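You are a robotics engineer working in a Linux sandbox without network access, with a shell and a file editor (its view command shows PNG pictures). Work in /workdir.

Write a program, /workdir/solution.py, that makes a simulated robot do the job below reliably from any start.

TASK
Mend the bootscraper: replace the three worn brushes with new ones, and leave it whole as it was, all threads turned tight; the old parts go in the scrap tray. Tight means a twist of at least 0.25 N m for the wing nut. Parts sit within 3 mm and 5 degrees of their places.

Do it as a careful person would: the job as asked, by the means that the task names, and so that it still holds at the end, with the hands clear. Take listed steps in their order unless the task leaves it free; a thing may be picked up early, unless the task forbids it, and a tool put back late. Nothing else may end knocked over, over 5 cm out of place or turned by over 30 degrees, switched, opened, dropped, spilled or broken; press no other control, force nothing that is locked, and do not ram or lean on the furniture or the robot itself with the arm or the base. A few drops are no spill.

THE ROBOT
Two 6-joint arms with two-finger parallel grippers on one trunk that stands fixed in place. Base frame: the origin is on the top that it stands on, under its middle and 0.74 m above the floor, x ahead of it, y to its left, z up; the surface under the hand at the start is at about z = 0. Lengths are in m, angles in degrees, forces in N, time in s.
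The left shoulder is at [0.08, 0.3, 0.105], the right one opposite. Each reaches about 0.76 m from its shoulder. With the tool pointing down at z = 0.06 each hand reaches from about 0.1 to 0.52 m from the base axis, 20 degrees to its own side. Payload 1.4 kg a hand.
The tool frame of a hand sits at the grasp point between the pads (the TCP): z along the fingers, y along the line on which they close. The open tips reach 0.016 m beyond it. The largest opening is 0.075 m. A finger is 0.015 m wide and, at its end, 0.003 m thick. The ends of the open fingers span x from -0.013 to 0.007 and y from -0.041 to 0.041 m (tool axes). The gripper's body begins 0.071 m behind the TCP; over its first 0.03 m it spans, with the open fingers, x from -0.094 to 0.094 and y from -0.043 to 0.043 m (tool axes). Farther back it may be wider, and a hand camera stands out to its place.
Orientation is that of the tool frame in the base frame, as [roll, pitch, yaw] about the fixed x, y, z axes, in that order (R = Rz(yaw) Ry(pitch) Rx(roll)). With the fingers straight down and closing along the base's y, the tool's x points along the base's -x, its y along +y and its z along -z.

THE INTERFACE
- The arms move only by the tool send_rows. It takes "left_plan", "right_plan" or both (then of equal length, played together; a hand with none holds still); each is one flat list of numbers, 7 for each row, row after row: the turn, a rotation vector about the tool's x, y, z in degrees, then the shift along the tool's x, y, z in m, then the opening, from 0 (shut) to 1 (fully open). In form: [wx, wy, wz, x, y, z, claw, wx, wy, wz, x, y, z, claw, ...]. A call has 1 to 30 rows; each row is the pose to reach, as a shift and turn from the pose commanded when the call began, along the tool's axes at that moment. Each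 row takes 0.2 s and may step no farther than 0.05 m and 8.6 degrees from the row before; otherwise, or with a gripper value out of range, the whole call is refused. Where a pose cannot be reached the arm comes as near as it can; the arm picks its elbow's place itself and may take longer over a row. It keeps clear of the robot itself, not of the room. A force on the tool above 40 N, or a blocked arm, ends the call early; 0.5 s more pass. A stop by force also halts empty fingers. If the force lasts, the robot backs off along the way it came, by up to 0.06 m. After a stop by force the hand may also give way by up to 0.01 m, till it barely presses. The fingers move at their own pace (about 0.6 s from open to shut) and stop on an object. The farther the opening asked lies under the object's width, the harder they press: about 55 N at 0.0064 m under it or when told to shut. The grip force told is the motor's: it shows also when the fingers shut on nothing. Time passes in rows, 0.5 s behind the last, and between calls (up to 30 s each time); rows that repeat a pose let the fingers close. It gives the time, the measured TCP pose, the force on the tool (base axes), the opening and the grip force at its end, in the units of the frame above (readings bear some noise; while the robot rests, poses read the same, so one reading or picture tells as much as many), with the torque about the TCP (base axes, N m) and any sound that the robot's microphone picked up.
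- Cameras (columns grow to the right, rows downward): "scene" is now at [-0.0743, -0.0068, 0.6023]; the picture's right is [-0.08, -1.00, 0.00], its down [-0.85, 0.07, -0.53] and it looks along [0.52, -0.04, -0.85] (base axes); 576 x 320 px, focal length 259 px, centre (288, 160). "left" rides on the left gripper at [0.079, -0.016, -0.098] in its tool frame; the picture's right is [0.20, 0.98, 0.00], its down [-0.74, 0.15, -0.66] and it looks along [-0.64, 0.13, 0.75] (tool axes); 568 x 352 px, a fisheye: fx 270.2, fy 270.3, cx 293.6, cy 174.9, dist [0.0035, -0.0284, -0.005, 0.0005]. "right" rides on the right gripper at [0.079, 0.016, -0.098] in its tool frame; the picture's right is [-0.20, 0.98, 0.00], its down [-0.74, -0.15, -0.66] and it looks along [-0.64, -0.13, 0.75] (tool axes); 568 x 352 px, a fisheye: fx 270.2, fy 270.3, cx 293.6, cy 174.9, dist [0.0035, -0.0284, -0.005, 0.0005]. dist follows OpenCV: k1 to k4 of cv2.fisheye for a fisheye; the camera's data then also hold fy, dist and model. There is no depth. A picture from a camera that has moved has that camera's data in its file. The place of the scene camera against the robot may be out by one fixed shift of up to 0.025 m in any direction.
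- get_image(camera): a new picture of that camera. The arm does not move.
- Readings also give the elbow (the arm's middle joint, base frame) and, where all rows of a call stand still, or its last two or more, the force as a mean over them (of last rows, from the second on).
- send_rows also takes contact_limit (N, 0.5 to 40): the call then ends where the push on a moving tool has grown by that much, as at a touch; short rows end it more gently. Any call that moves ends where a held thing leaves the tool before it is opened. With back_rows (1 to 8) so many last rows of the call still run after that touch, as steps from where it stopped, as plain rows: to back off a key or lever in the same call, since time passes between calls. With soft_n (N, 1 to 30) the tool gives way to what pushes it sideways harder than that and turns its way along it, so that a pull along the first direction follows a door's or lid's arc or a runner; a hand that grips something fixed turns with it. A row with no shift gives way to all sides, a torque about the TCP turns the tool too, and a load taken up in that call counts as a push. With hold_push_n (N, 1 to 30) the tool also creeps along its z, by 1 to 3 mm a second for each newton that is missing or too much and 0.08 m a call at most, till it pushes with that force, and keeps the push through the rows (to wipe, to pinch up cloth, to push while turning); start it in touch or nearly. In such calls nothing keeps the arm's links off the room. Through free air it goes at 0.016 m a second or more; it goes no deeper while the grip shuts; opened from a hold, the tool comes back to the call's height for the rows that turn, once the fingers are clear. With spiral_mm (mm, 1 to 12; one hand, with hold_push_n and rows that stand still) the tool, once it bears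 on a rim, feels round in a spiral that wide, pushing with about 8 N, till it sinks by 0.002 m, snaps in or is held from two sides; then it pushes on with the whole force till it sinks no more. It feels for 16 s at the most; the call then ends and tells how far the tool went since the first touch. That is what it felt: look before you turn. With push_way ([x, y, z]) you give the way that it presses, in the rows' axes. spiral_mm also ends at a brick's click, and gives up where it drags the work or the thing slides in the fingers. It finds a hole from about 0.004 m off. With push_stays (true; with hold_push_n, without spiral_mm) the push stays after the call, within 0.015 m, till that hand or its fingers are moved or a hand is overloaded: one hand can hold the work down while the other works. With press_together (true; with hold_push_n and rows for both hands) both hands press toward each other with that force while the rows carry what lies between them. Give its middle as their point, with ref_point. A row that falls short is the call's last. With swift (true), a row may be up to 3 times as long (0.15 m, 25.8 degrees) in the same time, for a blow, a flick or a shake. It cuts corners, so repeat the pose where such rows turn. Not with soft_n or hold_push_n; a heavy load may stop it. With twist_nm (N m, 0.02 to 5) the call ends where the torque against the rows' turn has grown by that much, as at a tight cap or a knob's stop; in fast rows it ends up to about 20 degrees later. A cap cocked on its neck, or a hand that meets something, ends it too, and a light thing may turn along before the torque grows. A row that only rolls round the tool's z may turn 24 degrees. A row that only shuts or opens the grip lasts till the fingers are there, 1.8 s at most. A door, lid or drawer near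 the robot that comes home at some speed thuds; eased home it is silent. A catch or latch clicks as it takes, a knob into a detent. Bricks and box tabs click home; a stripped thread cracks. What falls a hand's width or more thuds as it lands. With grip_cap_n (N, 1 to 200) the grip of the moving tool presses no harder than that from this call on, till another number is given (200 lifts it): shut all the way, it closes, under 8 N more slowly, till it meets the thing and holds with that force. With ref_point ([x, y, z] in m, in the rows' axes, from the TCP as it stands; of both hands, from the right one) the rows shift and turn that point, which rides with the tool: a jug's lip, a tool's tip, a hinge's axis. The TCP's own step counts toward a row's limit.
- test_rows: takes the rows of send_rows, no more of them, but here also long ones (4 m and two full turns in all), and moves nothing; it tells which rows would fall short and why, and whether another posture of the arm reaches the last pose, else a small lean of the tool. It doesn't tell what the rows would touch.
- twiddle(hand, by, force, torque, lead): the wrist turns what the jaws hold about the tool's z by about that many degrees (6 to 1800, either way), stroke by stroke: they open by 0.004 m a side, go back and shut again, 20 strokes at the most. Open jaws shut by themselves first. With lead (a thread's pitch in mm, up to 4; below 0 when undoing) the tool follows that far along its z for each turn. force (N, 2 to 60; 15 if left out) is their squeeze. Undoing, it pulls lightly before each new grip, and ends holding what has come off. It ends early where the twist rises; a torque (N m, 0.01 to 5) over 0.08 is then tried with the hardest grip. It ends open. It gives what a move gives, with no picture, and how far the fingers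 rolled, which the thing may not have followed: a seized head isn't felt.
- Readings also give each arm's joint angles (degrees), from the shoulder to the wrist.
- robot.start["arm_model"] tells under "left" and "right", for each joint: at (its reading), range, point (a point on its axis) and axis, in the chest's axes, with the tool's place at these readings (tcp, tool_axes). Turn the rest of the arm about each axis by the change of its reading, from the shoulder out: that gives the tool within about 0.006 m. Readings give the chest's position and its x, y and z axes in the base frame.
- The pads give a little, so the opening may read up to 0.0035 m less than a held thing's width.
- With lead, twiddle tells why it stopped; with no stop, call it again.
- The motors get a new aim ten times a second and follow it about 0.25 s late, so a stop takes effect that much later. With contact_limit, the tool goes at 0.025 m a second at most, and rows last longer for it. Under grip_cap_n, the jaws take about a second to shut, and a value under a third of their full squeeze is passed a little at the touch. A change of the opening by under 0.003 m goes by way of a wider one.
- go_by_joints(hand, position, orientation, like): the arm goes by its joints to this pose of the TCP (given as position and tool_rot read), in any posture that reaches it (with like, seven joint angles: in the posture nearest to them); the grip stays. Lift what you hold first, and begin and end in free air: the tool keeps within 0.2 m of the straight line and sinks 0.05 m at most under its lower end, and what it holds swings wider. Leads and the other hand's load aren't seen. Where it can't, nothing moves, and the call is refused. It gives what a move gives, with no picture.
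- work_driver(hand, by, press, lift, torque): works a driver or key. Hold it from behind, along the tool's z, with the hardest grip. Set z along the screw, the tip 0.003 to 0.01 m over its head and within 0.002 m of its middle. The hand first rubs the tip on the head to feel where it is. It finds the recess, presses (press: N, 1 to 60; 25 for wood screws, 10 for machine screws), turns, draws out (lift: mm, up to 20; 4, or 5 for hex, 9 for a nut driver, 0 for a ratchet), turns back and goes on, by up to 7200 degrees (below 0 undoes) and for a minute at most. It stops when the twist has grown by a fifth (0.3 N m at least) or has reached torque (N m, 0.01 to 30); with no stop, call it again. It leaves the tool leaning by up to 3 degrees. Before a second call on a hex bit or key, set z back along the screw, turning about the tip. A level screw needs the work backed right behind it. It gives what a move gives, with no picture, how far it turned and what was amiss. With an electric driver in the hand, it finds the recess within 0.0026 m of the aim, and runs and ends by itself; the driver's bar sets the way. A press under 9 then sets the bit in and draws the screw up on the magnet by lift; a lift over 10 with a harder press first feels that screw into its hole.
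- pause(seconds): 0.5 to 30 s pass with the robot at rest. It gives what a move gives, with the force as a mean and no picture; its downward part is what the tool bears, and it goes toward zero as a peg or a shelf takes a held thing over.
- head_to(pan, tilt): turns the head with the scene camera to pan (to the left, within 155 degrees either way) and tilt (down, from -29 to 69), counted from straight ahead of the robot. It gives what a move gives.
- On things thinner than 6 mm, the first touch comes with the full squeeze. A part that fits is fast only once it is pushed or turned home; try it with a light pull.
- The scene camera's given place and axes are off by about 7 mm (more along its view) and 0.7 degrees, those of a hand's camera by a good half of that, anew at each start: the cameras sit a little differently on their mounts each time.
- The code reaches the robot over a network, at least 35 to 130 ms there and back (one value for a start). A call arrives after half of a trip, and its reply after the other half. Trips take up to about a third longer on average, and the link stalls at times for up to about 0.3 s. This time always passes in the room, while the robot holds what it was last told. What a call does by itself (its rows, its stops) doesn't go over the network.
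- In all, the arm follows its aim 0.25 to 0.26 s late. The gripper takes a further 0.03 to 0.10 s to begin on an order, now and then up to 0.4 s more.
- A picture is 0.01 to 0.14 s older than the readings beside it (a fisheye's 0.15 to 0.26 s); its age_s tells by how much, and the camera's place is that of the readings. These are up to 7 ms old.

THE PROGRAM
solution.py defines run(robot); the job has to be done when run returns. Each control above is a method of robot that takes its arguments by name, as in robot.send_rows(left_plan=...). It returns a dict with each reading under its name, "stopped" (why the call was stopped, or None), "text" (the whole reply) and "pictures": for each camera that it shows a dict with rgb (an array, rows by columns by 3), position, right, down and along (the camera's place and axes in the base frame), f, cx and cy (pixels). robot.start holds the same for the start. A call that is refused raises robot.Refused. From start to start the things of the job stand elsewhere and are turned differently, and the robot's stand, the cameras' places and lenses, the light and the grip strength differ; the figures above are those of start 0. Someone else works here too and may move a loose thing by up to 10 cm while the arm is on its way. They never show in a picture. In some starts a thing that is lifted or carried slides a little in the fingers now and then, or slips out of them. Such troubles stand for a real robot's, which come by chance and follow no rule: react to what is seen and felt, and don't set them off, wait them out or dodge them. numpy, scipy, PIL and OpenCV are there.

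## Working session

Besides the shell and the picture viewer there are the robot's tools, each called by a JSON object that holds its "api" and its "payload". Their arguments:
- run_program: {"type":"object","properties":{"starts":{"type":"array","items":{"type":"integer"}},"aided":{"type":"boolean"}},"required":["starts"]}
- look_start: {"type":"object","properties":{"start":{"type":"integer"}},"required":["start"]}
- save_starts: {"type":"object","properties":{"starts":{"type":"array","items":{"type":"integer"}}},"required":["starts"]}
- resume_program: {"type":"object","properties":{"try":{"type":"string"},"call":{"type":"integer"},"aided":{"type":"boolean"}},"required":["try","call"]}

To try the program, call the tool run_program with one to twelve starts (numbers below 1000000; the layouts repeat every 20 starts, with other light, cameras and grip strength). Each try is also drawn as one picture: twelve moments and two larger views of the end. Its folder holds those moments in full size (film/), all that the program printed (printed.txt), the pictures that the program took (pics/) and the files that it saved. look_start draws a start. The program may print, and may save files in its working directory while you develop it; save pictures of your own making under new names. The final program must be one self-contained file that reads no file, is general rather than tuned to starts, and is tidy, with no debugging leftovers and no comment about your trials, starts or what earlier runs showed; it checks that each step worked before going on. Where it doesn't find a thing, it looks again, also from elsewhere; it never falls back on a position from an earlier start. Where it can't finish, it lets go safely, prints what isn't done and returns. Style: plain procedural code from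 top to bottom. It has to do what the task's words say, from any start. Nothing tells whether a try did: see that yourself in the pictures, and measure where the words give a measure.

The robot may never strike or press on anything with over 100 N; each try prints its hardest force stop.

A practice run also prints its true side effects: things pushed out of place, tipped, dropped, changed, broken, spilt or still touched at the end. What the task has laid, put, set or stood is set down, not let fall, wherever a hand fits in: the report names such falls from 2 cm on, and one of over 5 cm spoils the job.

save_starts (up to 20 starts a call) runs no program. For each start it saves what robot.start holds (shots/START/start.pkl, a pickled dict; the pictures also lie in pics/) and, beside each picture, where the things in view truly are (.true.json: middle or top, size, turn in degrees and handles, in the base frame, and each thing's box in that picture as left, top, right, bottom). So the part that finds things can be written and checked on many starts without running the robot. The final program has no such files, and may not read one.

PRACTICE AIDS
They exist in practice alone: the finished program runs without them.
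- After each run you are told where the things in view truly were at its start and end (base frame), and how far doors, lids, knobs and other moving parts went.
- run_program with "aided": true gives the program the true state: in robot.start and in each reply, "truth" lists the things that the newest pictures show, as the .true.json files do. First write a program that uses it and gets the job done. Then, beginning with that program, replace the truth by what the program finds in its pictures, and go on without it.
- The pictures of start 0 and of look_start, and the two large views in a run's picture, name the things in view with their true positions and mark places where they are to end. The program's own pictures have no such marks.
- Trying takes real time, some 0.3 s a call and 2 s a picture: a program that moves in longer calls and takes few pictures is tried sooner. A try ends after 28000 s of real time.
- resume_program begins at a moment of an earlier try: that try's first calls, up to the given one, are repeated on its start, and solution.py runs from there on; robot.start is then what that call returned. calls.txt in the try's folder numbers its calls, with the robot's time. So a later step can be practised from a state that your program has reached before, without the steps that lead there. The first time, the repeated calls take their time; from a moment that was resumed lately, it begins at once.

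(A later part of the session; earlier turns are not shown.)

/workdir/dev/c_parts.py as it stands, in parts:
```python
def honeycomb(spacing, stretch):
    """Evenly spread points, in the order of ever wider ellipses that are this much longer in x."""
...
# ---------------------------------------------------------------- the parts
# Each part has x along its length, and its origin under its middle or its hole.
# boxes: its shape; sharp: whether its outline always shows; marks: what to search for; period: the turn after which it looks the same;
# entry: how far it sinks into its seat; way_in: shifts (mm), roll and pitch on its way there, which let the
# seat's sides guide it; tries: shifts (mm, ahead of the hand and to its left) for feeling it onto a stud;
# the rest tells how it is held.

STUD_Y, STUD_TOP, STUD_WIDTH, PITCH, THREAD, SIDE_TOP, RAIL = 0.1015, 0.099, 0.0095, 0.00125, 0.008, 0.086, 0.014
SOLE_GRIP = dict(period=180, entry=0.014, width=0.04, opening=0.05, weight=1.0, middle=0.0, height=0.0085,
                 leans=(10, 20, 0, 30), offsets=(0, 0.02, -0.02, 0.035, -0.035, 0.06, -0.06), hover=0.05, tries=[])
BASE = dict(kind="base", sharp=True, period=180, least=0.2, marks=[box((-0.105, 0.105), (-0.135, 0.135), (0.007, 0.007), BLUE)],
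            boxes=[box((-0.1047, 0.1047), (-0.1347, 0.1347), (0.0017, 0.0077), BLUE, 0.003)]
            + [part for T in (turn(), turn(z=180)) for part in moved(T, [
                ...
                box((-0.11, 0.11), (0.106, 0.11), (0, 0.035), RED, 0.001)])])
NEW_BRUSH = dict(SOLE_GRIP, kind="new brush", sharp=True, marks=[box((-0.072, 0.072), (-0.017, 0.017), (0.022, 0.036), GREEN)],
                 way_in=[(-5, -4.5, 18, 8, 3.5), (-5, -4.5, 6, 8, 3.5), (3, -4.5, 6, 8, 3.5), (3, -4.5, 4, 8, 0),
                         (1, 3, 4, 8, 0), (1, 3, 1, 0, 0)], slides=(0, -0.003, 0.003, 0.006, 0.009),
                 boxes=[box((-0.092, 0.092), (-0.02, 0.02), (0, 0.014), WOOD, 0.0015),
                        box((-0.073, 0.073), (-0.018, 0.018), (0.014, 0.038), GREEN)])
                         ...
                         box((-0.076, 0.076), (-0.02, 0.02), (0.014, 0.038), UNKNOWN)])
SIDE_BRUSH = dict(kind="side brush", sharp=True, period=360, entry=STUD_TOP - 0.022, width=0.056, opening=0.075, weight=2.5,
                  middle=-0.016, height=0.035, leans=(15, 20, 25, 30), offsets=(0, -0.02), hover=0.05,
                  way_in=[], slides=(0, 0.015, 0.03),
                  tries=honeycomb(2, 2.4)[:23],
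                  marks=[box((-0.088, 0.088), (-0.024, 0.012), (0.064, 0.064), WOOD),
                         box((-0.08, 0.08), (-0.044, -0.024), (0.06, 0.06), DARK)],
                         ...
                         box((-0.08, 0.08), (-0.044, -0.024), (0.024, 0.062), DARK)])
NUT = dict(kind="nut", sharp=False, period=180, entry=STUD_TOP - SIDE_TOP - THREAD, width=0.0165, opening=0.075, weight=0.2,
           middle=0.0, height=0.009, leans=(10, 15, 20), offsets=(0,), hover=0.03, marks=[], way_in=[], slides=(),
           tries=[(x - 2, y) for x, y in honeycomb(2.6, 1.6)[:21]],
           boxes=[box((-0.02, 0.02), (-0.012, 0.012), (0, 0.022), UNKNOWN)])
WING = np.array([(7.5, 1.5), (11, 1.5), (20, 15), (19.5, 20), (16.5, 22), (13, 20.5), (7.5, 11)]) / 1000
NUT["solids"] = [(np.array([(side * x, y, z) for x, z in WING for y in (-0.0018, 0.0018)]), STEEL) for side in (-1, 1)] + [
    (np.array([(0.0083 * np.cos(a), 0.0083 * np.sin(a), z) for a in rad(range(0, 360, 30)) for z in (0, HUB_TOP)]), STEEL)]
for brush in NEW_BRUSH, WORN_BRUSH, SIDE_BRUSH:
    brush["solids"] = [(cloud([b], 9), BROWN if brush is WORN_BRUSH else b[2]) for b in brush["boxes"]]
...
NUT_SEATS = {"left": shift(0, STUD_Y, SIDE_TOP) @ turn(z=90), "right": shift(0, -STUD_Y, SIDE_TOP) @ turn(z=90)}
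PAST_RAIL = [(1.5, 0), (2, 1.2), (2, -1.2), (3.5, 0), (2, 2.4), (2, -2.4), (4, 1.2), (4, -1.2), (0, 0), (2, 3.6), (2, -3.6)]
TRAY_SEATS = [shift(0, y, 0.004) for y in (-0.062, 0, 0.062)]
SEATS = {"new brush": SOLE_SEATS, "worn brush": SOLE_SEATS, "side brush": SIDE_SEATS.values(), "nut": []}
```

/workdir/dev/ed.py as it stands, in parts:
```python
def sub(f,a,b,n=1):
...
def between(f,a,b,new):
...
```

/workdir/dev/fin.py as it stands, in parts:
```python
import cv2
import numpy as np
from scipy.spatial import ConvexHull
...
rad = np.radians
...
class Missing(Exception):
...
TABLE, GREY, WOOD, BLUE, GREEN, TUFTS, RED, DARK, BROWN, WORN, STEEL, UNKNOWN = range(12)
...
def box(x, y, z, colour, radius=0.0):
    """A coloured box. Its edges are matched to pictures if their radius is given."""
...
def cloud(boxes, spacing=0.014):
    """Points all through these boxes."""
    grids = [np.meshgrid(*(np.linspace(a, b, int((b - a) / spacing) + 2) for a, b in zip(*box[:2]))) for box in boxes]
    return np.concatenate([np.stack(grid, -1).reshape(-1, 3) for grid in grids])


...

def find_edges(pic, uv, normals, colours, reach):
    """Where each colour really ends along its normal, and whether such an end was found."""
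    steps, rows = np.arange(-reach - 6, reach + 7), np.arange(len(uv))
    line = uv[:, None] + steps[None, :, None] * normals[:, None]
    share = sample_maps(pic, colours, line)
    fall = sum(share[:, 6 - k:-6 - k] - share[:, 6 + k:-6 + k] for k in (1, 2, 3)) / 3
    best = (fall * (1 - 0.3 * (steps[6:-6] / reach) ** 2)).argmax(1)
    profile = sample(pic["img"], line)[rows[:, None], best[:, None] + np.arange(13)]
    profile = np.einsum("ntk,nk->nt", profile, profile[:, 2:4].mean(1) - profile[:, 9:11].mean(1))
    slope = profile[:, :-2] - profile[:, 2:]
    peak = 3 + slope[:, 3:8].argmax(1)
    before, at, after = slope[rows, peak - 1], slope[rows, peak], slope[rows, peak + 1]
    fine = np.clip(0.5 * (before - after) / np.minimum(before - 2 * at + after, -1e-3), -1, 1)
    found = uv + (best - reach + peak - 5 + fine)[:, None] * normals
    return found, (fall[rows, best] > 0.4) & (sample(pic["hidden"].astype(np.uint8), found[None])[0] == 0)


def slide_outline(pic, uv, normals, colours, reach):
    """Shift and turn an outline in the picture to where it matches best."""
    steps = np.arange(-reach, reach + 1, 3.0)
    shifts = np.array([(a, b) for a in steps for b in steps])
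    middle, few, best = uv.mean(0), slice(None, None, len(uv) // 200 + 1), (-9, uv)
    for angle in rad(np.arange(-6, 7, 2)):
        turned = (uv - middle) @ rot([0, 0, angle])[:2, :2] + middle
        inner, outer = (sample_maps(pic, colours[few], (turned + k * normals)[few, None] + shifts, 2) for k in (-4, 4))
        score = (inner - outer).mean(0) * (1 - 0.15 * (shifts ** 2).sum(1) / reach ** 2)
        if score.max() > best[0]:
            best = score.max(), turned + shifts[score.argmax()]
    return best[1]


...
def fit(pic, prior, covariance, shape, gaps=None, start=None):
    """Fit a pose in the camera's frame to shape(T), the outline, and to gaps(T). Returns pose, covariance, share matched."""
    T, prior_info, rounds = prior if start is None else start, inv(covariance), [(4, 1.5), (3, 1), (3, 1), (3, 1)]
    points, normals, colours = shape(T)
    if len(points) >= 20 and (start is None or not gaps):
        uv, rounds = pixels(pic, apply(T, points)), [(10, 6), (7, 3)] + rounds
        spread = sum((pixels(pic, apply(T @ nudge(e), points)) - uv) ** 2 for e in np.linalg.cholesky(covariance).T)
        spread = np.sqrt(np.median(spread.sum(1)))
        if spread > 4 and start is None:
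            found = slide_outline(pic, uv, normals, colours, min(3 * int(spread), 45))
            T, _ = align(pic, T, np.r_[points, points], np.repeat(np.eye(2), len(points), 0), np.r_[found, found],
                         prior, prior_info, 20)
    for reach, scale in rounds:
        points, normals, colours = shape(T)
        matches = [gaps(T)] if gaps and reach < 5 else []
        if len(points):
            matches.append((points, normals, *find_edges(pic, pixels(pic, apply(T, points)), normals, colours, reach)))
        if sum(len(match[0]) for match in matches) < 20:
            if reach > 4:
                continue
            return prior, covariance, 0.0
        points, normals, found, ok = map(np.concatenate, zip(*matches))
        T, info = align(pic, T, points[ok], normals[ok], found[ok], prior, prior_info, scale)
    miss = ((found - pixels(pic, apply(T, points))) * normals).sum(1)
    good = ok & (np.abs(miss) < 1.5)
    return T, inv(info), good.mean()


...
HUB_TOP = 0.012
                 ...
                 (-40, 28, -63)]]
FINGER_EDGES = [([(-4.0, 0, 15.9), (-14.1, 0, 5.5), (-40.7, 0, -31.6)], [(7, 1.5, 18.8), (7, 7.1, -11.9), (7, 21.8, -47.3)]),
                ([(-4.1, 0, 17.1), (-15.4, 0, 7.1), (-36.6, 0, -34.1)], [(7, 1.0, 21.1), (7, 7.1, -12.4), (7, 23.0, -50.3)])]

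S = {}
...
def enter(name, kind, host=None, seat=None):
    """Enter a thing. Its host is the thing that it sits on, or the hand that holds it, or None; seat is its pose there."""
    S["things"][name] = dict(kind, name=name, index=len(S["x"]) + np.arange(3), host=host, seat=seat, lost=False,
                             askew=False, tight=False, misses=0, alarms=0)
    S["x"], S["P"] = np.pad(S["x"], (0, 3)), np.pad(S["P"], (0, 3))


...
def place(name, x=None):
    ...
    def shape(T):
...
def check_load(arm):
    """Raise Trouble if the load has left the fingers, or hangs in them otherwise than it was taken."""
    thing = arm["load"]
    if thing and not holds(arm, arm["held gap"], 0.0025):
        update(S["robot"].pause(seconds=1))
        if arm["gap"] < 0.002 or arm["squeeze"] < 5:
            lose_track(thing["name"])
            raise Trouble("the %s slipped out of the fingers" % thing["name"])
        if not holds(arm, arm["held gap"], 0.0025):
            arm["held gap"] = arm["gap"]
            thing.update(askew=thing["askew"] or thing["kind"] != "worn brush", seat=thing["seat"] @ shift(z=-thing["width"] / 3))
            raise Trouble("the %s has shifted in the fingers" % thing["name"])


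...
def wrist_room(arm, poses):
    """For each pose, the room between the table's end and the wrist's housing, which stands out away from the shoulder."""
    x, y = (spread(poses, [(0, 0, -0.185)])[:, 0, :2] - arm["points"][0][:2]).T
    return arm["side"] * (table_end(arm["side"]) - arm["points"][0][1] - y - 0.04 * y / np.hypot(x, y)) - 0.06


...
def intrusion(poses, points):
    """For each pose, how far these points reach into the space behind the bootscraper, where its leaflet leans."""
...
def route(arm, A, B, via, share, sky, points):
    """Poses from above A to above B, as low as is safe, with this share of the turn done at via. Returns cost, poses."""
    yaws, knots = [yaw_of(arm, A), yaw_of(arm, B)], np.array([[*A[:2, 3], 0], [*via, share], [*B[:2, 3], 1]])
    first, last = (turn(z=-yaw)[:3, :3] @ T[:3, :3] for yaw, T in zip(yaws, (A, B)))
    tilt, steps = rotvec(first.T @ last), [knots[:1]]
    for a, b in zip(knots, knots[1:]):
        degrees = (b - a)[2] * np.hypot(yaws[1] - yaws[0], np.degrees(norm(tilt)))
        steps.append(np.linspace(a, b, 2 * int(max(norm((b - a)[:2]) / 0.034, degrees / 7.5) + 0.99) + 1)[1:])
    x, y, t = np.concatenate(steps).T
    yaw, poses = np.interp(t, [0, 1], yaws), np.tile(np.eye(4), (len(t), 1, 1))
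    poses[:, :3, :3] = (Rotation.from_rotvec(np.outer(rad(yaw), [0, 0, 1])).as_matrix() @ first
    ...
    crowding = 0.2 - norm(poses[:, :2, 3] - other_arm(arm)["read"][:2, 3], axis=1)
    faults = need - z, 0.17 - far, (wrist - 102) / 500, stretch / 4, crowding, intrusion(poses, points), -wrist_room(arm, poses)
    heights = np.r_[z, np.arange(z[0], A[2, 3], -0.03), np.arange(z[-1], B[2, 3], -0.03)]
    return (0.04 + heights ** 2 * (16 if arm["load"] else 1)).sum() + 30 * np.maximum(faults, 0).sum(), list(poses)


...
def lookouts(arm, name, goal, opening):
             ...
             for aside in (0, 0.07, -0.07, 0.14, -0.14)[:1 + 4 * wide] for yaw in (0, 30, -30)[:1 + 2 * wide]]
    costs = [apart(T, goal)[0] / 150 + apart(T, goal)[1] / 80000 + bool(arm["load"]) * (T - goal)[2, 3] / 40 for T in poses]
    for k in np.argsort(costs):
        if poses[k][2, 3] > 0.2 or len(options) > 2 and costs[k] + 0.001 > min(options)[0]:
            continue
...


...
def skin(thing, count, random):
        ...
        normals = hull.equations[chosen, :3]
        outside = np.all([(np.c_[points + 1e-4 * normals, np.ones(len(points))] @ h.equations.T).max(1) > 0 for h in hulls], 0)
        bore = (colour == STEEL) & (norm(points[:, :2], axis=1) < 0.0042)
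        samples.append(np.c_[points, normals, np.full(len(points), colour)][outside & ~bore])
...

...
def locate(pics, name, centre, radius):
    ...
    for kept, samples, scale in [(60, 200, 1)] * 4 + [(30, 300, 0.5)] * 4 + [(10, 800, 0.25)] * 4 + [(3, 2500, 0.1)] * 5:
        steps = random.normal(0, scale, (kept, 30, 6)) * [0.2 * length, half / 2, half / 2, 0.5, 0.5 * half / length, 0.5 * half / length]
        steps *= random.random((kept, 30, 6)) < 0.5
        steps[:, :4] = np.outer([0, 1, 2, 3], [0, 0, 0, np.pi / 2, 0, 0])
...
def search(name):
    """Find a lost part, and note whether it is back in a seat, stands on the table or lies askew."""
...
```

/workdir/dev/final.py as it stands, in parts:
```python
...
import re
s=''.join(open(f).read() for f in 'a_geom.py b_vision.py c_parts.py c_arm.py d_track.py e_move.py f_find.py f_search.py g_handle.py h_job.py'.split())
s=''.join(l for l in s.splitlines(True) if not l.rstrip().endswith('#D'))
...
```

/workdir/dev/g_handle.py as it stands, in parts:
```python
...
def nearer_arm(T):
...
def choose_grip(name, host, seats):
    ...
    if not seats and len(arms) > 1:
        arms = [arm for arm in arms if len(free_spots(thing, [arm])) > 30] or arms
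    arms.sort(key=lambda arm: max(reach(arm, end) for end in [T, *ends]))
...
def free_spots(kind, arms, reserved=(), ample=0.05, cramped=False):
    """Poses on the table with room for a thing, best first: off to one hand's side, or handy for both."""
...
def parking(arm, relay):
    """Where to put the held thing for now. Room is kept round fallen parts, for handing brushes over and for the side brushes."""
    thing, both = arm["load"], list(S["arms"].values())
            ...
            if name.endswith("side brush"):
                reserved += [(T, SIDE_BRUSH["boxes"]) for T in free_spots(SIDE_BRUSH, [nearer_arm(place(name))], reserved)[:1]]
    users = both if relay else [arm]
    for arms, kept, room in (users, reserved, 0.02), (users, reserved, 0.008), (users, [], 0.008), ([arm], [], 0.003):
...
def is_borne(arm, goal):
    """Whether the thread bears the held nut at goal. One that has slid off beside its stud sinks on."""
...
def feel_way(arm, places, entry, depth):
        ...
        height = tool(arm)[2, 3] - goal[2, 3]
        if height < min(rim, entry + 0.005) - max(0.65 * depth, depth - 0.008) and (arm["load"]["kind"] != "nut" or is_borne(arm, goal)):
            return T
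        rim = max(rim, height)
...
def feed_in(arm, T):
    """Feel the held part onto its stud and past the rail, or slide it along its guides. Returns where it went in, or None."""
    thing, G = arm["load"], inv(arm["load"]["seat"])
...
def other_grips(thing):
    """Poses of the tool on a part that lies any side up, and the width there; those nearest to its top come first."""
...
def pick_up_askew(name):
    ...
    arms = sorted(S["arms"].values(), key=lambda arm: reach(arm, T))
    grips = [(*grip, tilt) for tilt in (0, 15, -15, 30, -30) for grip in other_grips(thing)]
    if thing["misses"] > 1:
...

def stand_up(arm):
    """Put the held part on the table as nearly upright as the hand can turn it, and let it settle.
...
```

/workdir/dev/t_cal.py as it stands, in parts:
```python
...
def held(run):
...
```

```bash
cd /workdir/dev; mkdir -p old/v12; cp [a-h]_*.py old/v12/; cat > e11.py <<'E'
from ed import *
import re
def rename(f,func,old,new):
    s=open(f).read(); i=s.index('def %s('%func); m=re.search(r'\n\n\n',s[i:]); j=i+m.start() if m else len(s)
    body=re.sub(r'(?<![\w."])%s(?![\w("])'%old,new,s[i:j]); assert body!=s[i:j],(func,old); open(f,'w').write(s[:i]+body+s[j:])
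for fn in 'find_edges','slide_outline','fit','ticks': rename('b_vision.py',fn,'reach','span')
rename('b_vision.py','find_edges','line','probes'); rename('b_vision.py','fit','spread','scatter')
sub('b_vision.py','for a, b in zip(*box[:2]))) for box in boxes]','for a, b in zip(*ends[:2]))) for ends in boxes]')
rename('d_track.py','measure','fits','results')
sub('d_track.py','T, after, share = max(results, key=lambda result: result[2])\n','T, _, share = max(results, key=lambda result: result[2])\n    after = _  #D\n')
rename('e_move.py','strain','lift','weight')
rename('g_handle.py','free_spots','spots','places'); rename('g_handle.py','stand_up','spots','places')
sub('g_handle.py','grips = [(*grip, tilt) for tilt in (0, 15, -15, 30, -30) for grip in other_grips(thing)]','grips = [(G, width, tilt) for tilt in (0, 15, -15, 30, -30) for G, width in other_grips(thing)]')
s=open('h_job.py').read(); open('h_job.py','w').write(re.sub(r'\broll\(arm','turn_hand(arm',s))
sub('a_geom.py','import cv2\n','''"""Mend the bootscraper.

The wing nuts are undone and the side brushes lifted off, the worn brushes go into the scrap tray and the new ones
into their seats, and the side brushes and nuts go back on and are turned tight. The job itself is at the end of the
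file. Poses are 4 x 4 matrices in the base frame; lengths are in m and angles in degrees unless stated otherwise.
"""
import cv2
''')
sub('b_vision.py','''    """Fit a pose in the camera's frame to shape(T), the outline, and to gaps(T). Returns pose, covariance, share matched."""''','''    """Fit a pose in the camera's frame to the outline shape(T) and to gaps(T). Returns pose, covariance, share matched."""''')
between('c_parts.py','# Each part has x along','STUD_Y, STUD_TOP','''# Each part has x along its length, and its origin under its middle or its hole.
# boxes, solids: its shape             sharp: whether its outline always shows
# marks: what to search for            least: the score at which it counts as spotted
# period: the turn after which it looks the same
# entry: how far it sinks into its seat
# way_in: shifts (mm), roll and pitch on its way there, which let the seat's sides guide it
# tries: shifts (mm, ahead of the hand and to its left) for feeling it onto a stud
# slides: how far it may have slid down in the fingers; the rest tells how it is held.

''')
sub('c_parts.py','BASE = dict(kind="base", sharp=True, period=180, least=0.2, marks=','BASE = dict(kind="base", sharp=True, period=180, least=0.2,\n            marks=')
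sub('c_parts.py','NEW_BRUSH = dict(SOLE_GRIP, kind="new brush", sharp=True, marks=','NEW_BRUSH = dict(SOLE_GRIP, kind="new brush", sharp=True,\n                 marks=')
sub('c_parts.py','''opening=0.075, weight=2.5,
                  middle=-0.016,''','''opening=0.075,
                  weight=2.5, middle=-0.016,''')
sub('c_parts.py','''                  way_in=[], slides=(0, 0.015, 0.03),
                  tries=honeycomb(2, 2.4)[:23],''','''                  way_in=[], slides=(0, 0.015, 0.03), tries=honeycomb(2, 2.4)[:23],''')
sub('c_parts.py','''opening=0.075, weight=0.2,
           middle=0.0, height=0.009, leans=(10, 15, 20), offsets=(0,), hover=0.03, marks=[], way_in=[], slides=(),
           tries=''','''opening=0.075,
           weight=0.2, middle=0.0, height=0.009, leans=(10, 15, 20), offsets=(0,), hover=0.03, marks=[], way_in=[],
           slides=(), tries=''')
between('c_parts.py','NUT["solids"] = ','for brush in NEW_BRUSH','''HUB = np.array([(0.0083 * np.cos(a), 0.0083 * np.sin(a), z) for a in rad(range(0, 360, 30)) for z in (0, HUB_TOP)])
WINGS = [np.array([(side * x, y, z) for x, z in WING for y in (-0.0018, 0.0018)]) for side in (-1, 1)]
NUT["solids"] = [(corners, STEEL) for corners in (*WINGS, HUB)]
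''')
sub('c_parts.py','PAST_RAIL = [(1.5, 0), (2, 1.2), (2, -1.2), (3.5, 0), (2, 2.4), (2, -2.4), (4, 1.2), (4, -1.2), (0, 0), (2, 3.6), (2, -3.6)]\n','')
sub('c_parts.py','"nut": []}\n','''"nut": []}

# Shifts away from the rail (mm) and turns about the stud, for feeling a side brush down behind its rail.
PAST_RAIL = [(1.5, 0), (2, 1.2), (2, -1.2), (3.5, 0), (2, 2.4), (2, -2.4), (4, 1.2), (4, -1.2), (0, 0), (2, 3.6), (2, -3.6)]
''')
sub('c_parts.py','(4, 1.2), (4, -1.2), (0, 0), (2, 3.6), (2, -3.6)]','(4, 1.2), (4, -1.2), (0, 0),\n             (2, 3.6), (2, -3.6)]')
sub('d_track.py','(-40.7, 0, -31.6)], [(7,','(-40.7, 0, -31.6)],\n                 [(7,')
sub('d_track.py','(-36.6, 0, -34.1)], [(7,','(-36.6, 0, -34.1)],\n                 [(7,')
sub('d_track.py','"""Enter a thing. Its host is the thing that it sits on, or the hand that holds it, or None; seat is its pose there."""','"""Enter a thing. Its host is the thing it sits on, the hand that holds it, or None; seat is its pose there."""')
sub('e_move.py','thing["kind"] != "worn brush", seat=thing["seat"]','thing["kind"] != "worn brush",\n                         seat=thing["seat"]')
sub('e_move.py','''"""For each pose, the room between the table's end and the wrist's housing, which stands out away from the shoulder."""''','''"""For each pose, the room between the table's end and the wrist's housing, which stands out from the arm."""''')
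sub('e_move.py','    faults = need - z, 0.17 - far, (wrist - 102) / 500, stretch / 4, crowding, intrusion(poses, points), -wrist_room(arm, poses)\n','    faults = (need - z, 0.17 - far, (wrist - 102) / 500, stretch / 4, crowding, intrusion(poses, points),\n              -wrist_room(arm, poses))\n')
sub('f_find.py',' * (T - goal)[2, 3] / 40 for T in poses]',' * (T - goal)[2, 3] / 40\n             for T in poses]')
sub('f_search.py','''        outside = np.all([(np.c_[points + 1e-4 * normals, np.ones(len(points))] @ h.equations.T).max(1) > 0 for h in hulls], 0)
''','''        raised = np.c_[points + 1e-4 * normals, np.ones(len(points))]
        outside = np.all([(raised @ h.equations.T).max(1) > 0 for h in hulls], 0)
''')
sub('f_search.py','''        steps = random.normal(0, scale, (kept, 30, 6)) * [0.2 * length, half / 2, half / 2, 0.5, 0.5 * half / length, 0.5 * half / length]
''','''        steps = random.normal(0, scale, (kept, 30, 6)) * np.r_[0.4 * length, half, half, 1, [half / length] * 2] / 2
''')
sub('g_handle.py','''"""Where to put the held thing for now. Room is kept round fallen parts, for handing brushes over and for the side brushes."""''','''"""Where to put the held thing for now. Room is kept for fallen parts, handovers and the side brushes."""''')
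sub('g_handle.py','''                reserved += [(T, SIDE_BRUSH["boxes"]) for T in free_spots(SIDE_BRUSH, [nearer_arm(place(name))], reserved)[:1]]
''','''                best = free_spots(SIDE_BRUSH, [nearer_arm(place(name))], reserved)[:1]
                reserved += [(T, SIDE_BRUSH["boxes"]) for T in best]
''')
sub('g_handle.py','''        if height < min(rim, entry + 0.005) - max(0.65 * depth, depth - 0.008) and (arm["load"]["kind"] != "nut" or is_borne(arm, goal)):
''','''        sunk = min(rim, entry + 0.005) - height > max(0.65 * depth, depth - 0.008)
        if sunk and (arm["load"]["kind"] != "nut" or is_borne(arm, goal)):
''')
sub('g_handle.py','''"""Feel the held part onto its stud and past the rail, or slide it along its guides. Returns where it went in, or None."""''','''"""Feel the held part onto its stud, or slide it along its guides. Returns where it went in, or None."""''')
E
python3 e11.py && ./build.sh x5.py && python3 final.py && awk 'length>122{print FNR": "length}' fin.py; diff <(cat old/v12/b_vision.py old/v12/g_handle.py) <(cat b_vision.py g_handle.py) | grep '^>' | cut -c1-140 | head -60; ./mocks.sh 5 "10" "17" | cut -c1-300
```

```text
314: 123
>     grids = [np.meshgrid(*(np.linspace(a, b, int((b - a) / spacing) + 2) for a, b in zip(*ends[:2]))) for ends in boxes]
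> def find_edges(pic, uv, normals, colours, span):
>     steps, rows = np.arange(-span - 6, span + 7), np.arange(len(uv))
>     probes = uv[:, None] + steps[None, :, None] * normals[:, None]
>     share = sample_maps(pic, colours, probes)
>     best = (fall * (1 - 0.3 * (steps[6:-6] / span) ** 2)).argmax(1)
>     profile = sample(pic["img"], probes)[rows[:, None], best[:, None] + np.arange(13)]
>     found = uv + (best - span + peak - 5 + fine)[:, None] * normals
> def slide_outline(pic, uv, normals, colours, span):
>     steps = np.arange(-span, span + 1, 3.0)
>         score = (inner - outer).mean(0) * (1 - 0.15 * (shifts ** 2).sum(1) / span ** 2)
>     """Fit a pose in the camera's frame to the outline shape(T) and to gaps(T). Returns pose, covariance, share matched."""
>         scatter = sum((pixels(pic, apply(T @ nudge(e), points)) - uv) ** 2 for e in np.linalg.cholesky(covariance).T)
>         scatter = np.sqrt(np.median(scatter.sum(1)))
>         if scatter > 4 and start is None:
>             found = slide_outline(pic, uv, normals, colours, min(3 * int(scatter), 45))
>     for span, scale in rounds:
>         matches = [gaps(T)] if gaps and span < 5 else []
>             matches.append((points, normals, *find_edges(pic, pixels(pic, apply(T, points)), normals, colours, span)))
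>             if span > 4:
> def ticks(span, cell):
>     return cell * np.arange(-int(span / cell), int(span / cell) + 1)
>     places = [shift(x, y) @ turn(z=yaw) for x in np.arange(0.02, 0.45, 0.02) for y in np.arange(-0.7, 0.71, 0.02)
>     room = clearance(places, cloud(kind["boxes"], 0.025), [*reserved, (place("base"), LEAFLET)])
>     for k, T in enumerate(places):
>     return [places[k] for k in np.argsort(cost) if room[k] > least]
>     """Where to put the held thing for now. Room is kept for fallen parts, handovers and the side brushes."""
>                 best = free_spots(SIDE_BRUSH, [nearer_arm(place(name))], reserved)[:1]
>                 reserved += [(T, SIDE_BRUSH["boxes"]) for T in best]
>         sunk = min(rim, entry + 0.005) - height > max(0.65 * depth, depth - 0.008)
>         if sunk and (arm["load"]["kind"] != "nut" or is_borne(arm, goal)):
>     """Feel the held part onto its stud, or slide it along its guides. Returns where it went in, or None."""
>     grips = [(G, width, tilt) for tilt in (0, 15, -15, 30, -30) for G, width in other_grips(thing)]
>     places = free_spots(thing, [arm], (), 0.1)[:300] + free_spots(thing, [arm], cramped=True)[:50]
>     places = np.reshape([T @ turn(z=yaw) for T in places for yaw in (0, 180)], (-1, 4, 4))
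>         room = np.min([clearance(places @ G, np.r_[points, points - [0, 0, 0.04]]) for G in grasps], 0)
>             T, out = places[k] @ grasp, rad(bearing(arm, places[k]))
>                     and within_reach(arm, places[k] @ grasps) and all(has_access(arm, G) for G in places[k] @ grasps)):
Done: the new brushes are in, both wing nuts are tight, and the worn brushes are in the tray.
start 10 t 582 cpu 77 leaf 30 elbow 4 q2 41 lack [-0.0, -0.0, -0.0] close [6] | rs:r15 ls:l20 wb:r10 wb:r10 wb:r10 nb:l10 nb:r10 nb:r20 nb:l20 ls:l20 lw:r15 rs:r15 rw:r10 rw(30,-60) rs(18,-54) lw(12,-12) ls(30,40) nb(18,4) []
Done: the new brushes are in, both wing nuts are tight, and the worn brushes are in the tray.
start 17 t 580 cpu 56 leaf 36 elbow 4 q2 41 lack [-0.0, -0.0, -0.0] close [4] | rs:r15 ls:l15 wb:r10 wb:r10 wb:r10 nb:l10 nb:r10 nb:l10 nb:l20 ls:l15 lw:l10 rs:r15 rw:r10 rw(16,-46) rs(12,-56) lw(28,38) ls(32,20) nb(18,0)! []
```

```bash
cd /workdir/dev; python3 final.py; python3 -c "import fin; print('ok')"; wc fin.py
```

```text
ok
  2240  14340 107518 fin.py
```

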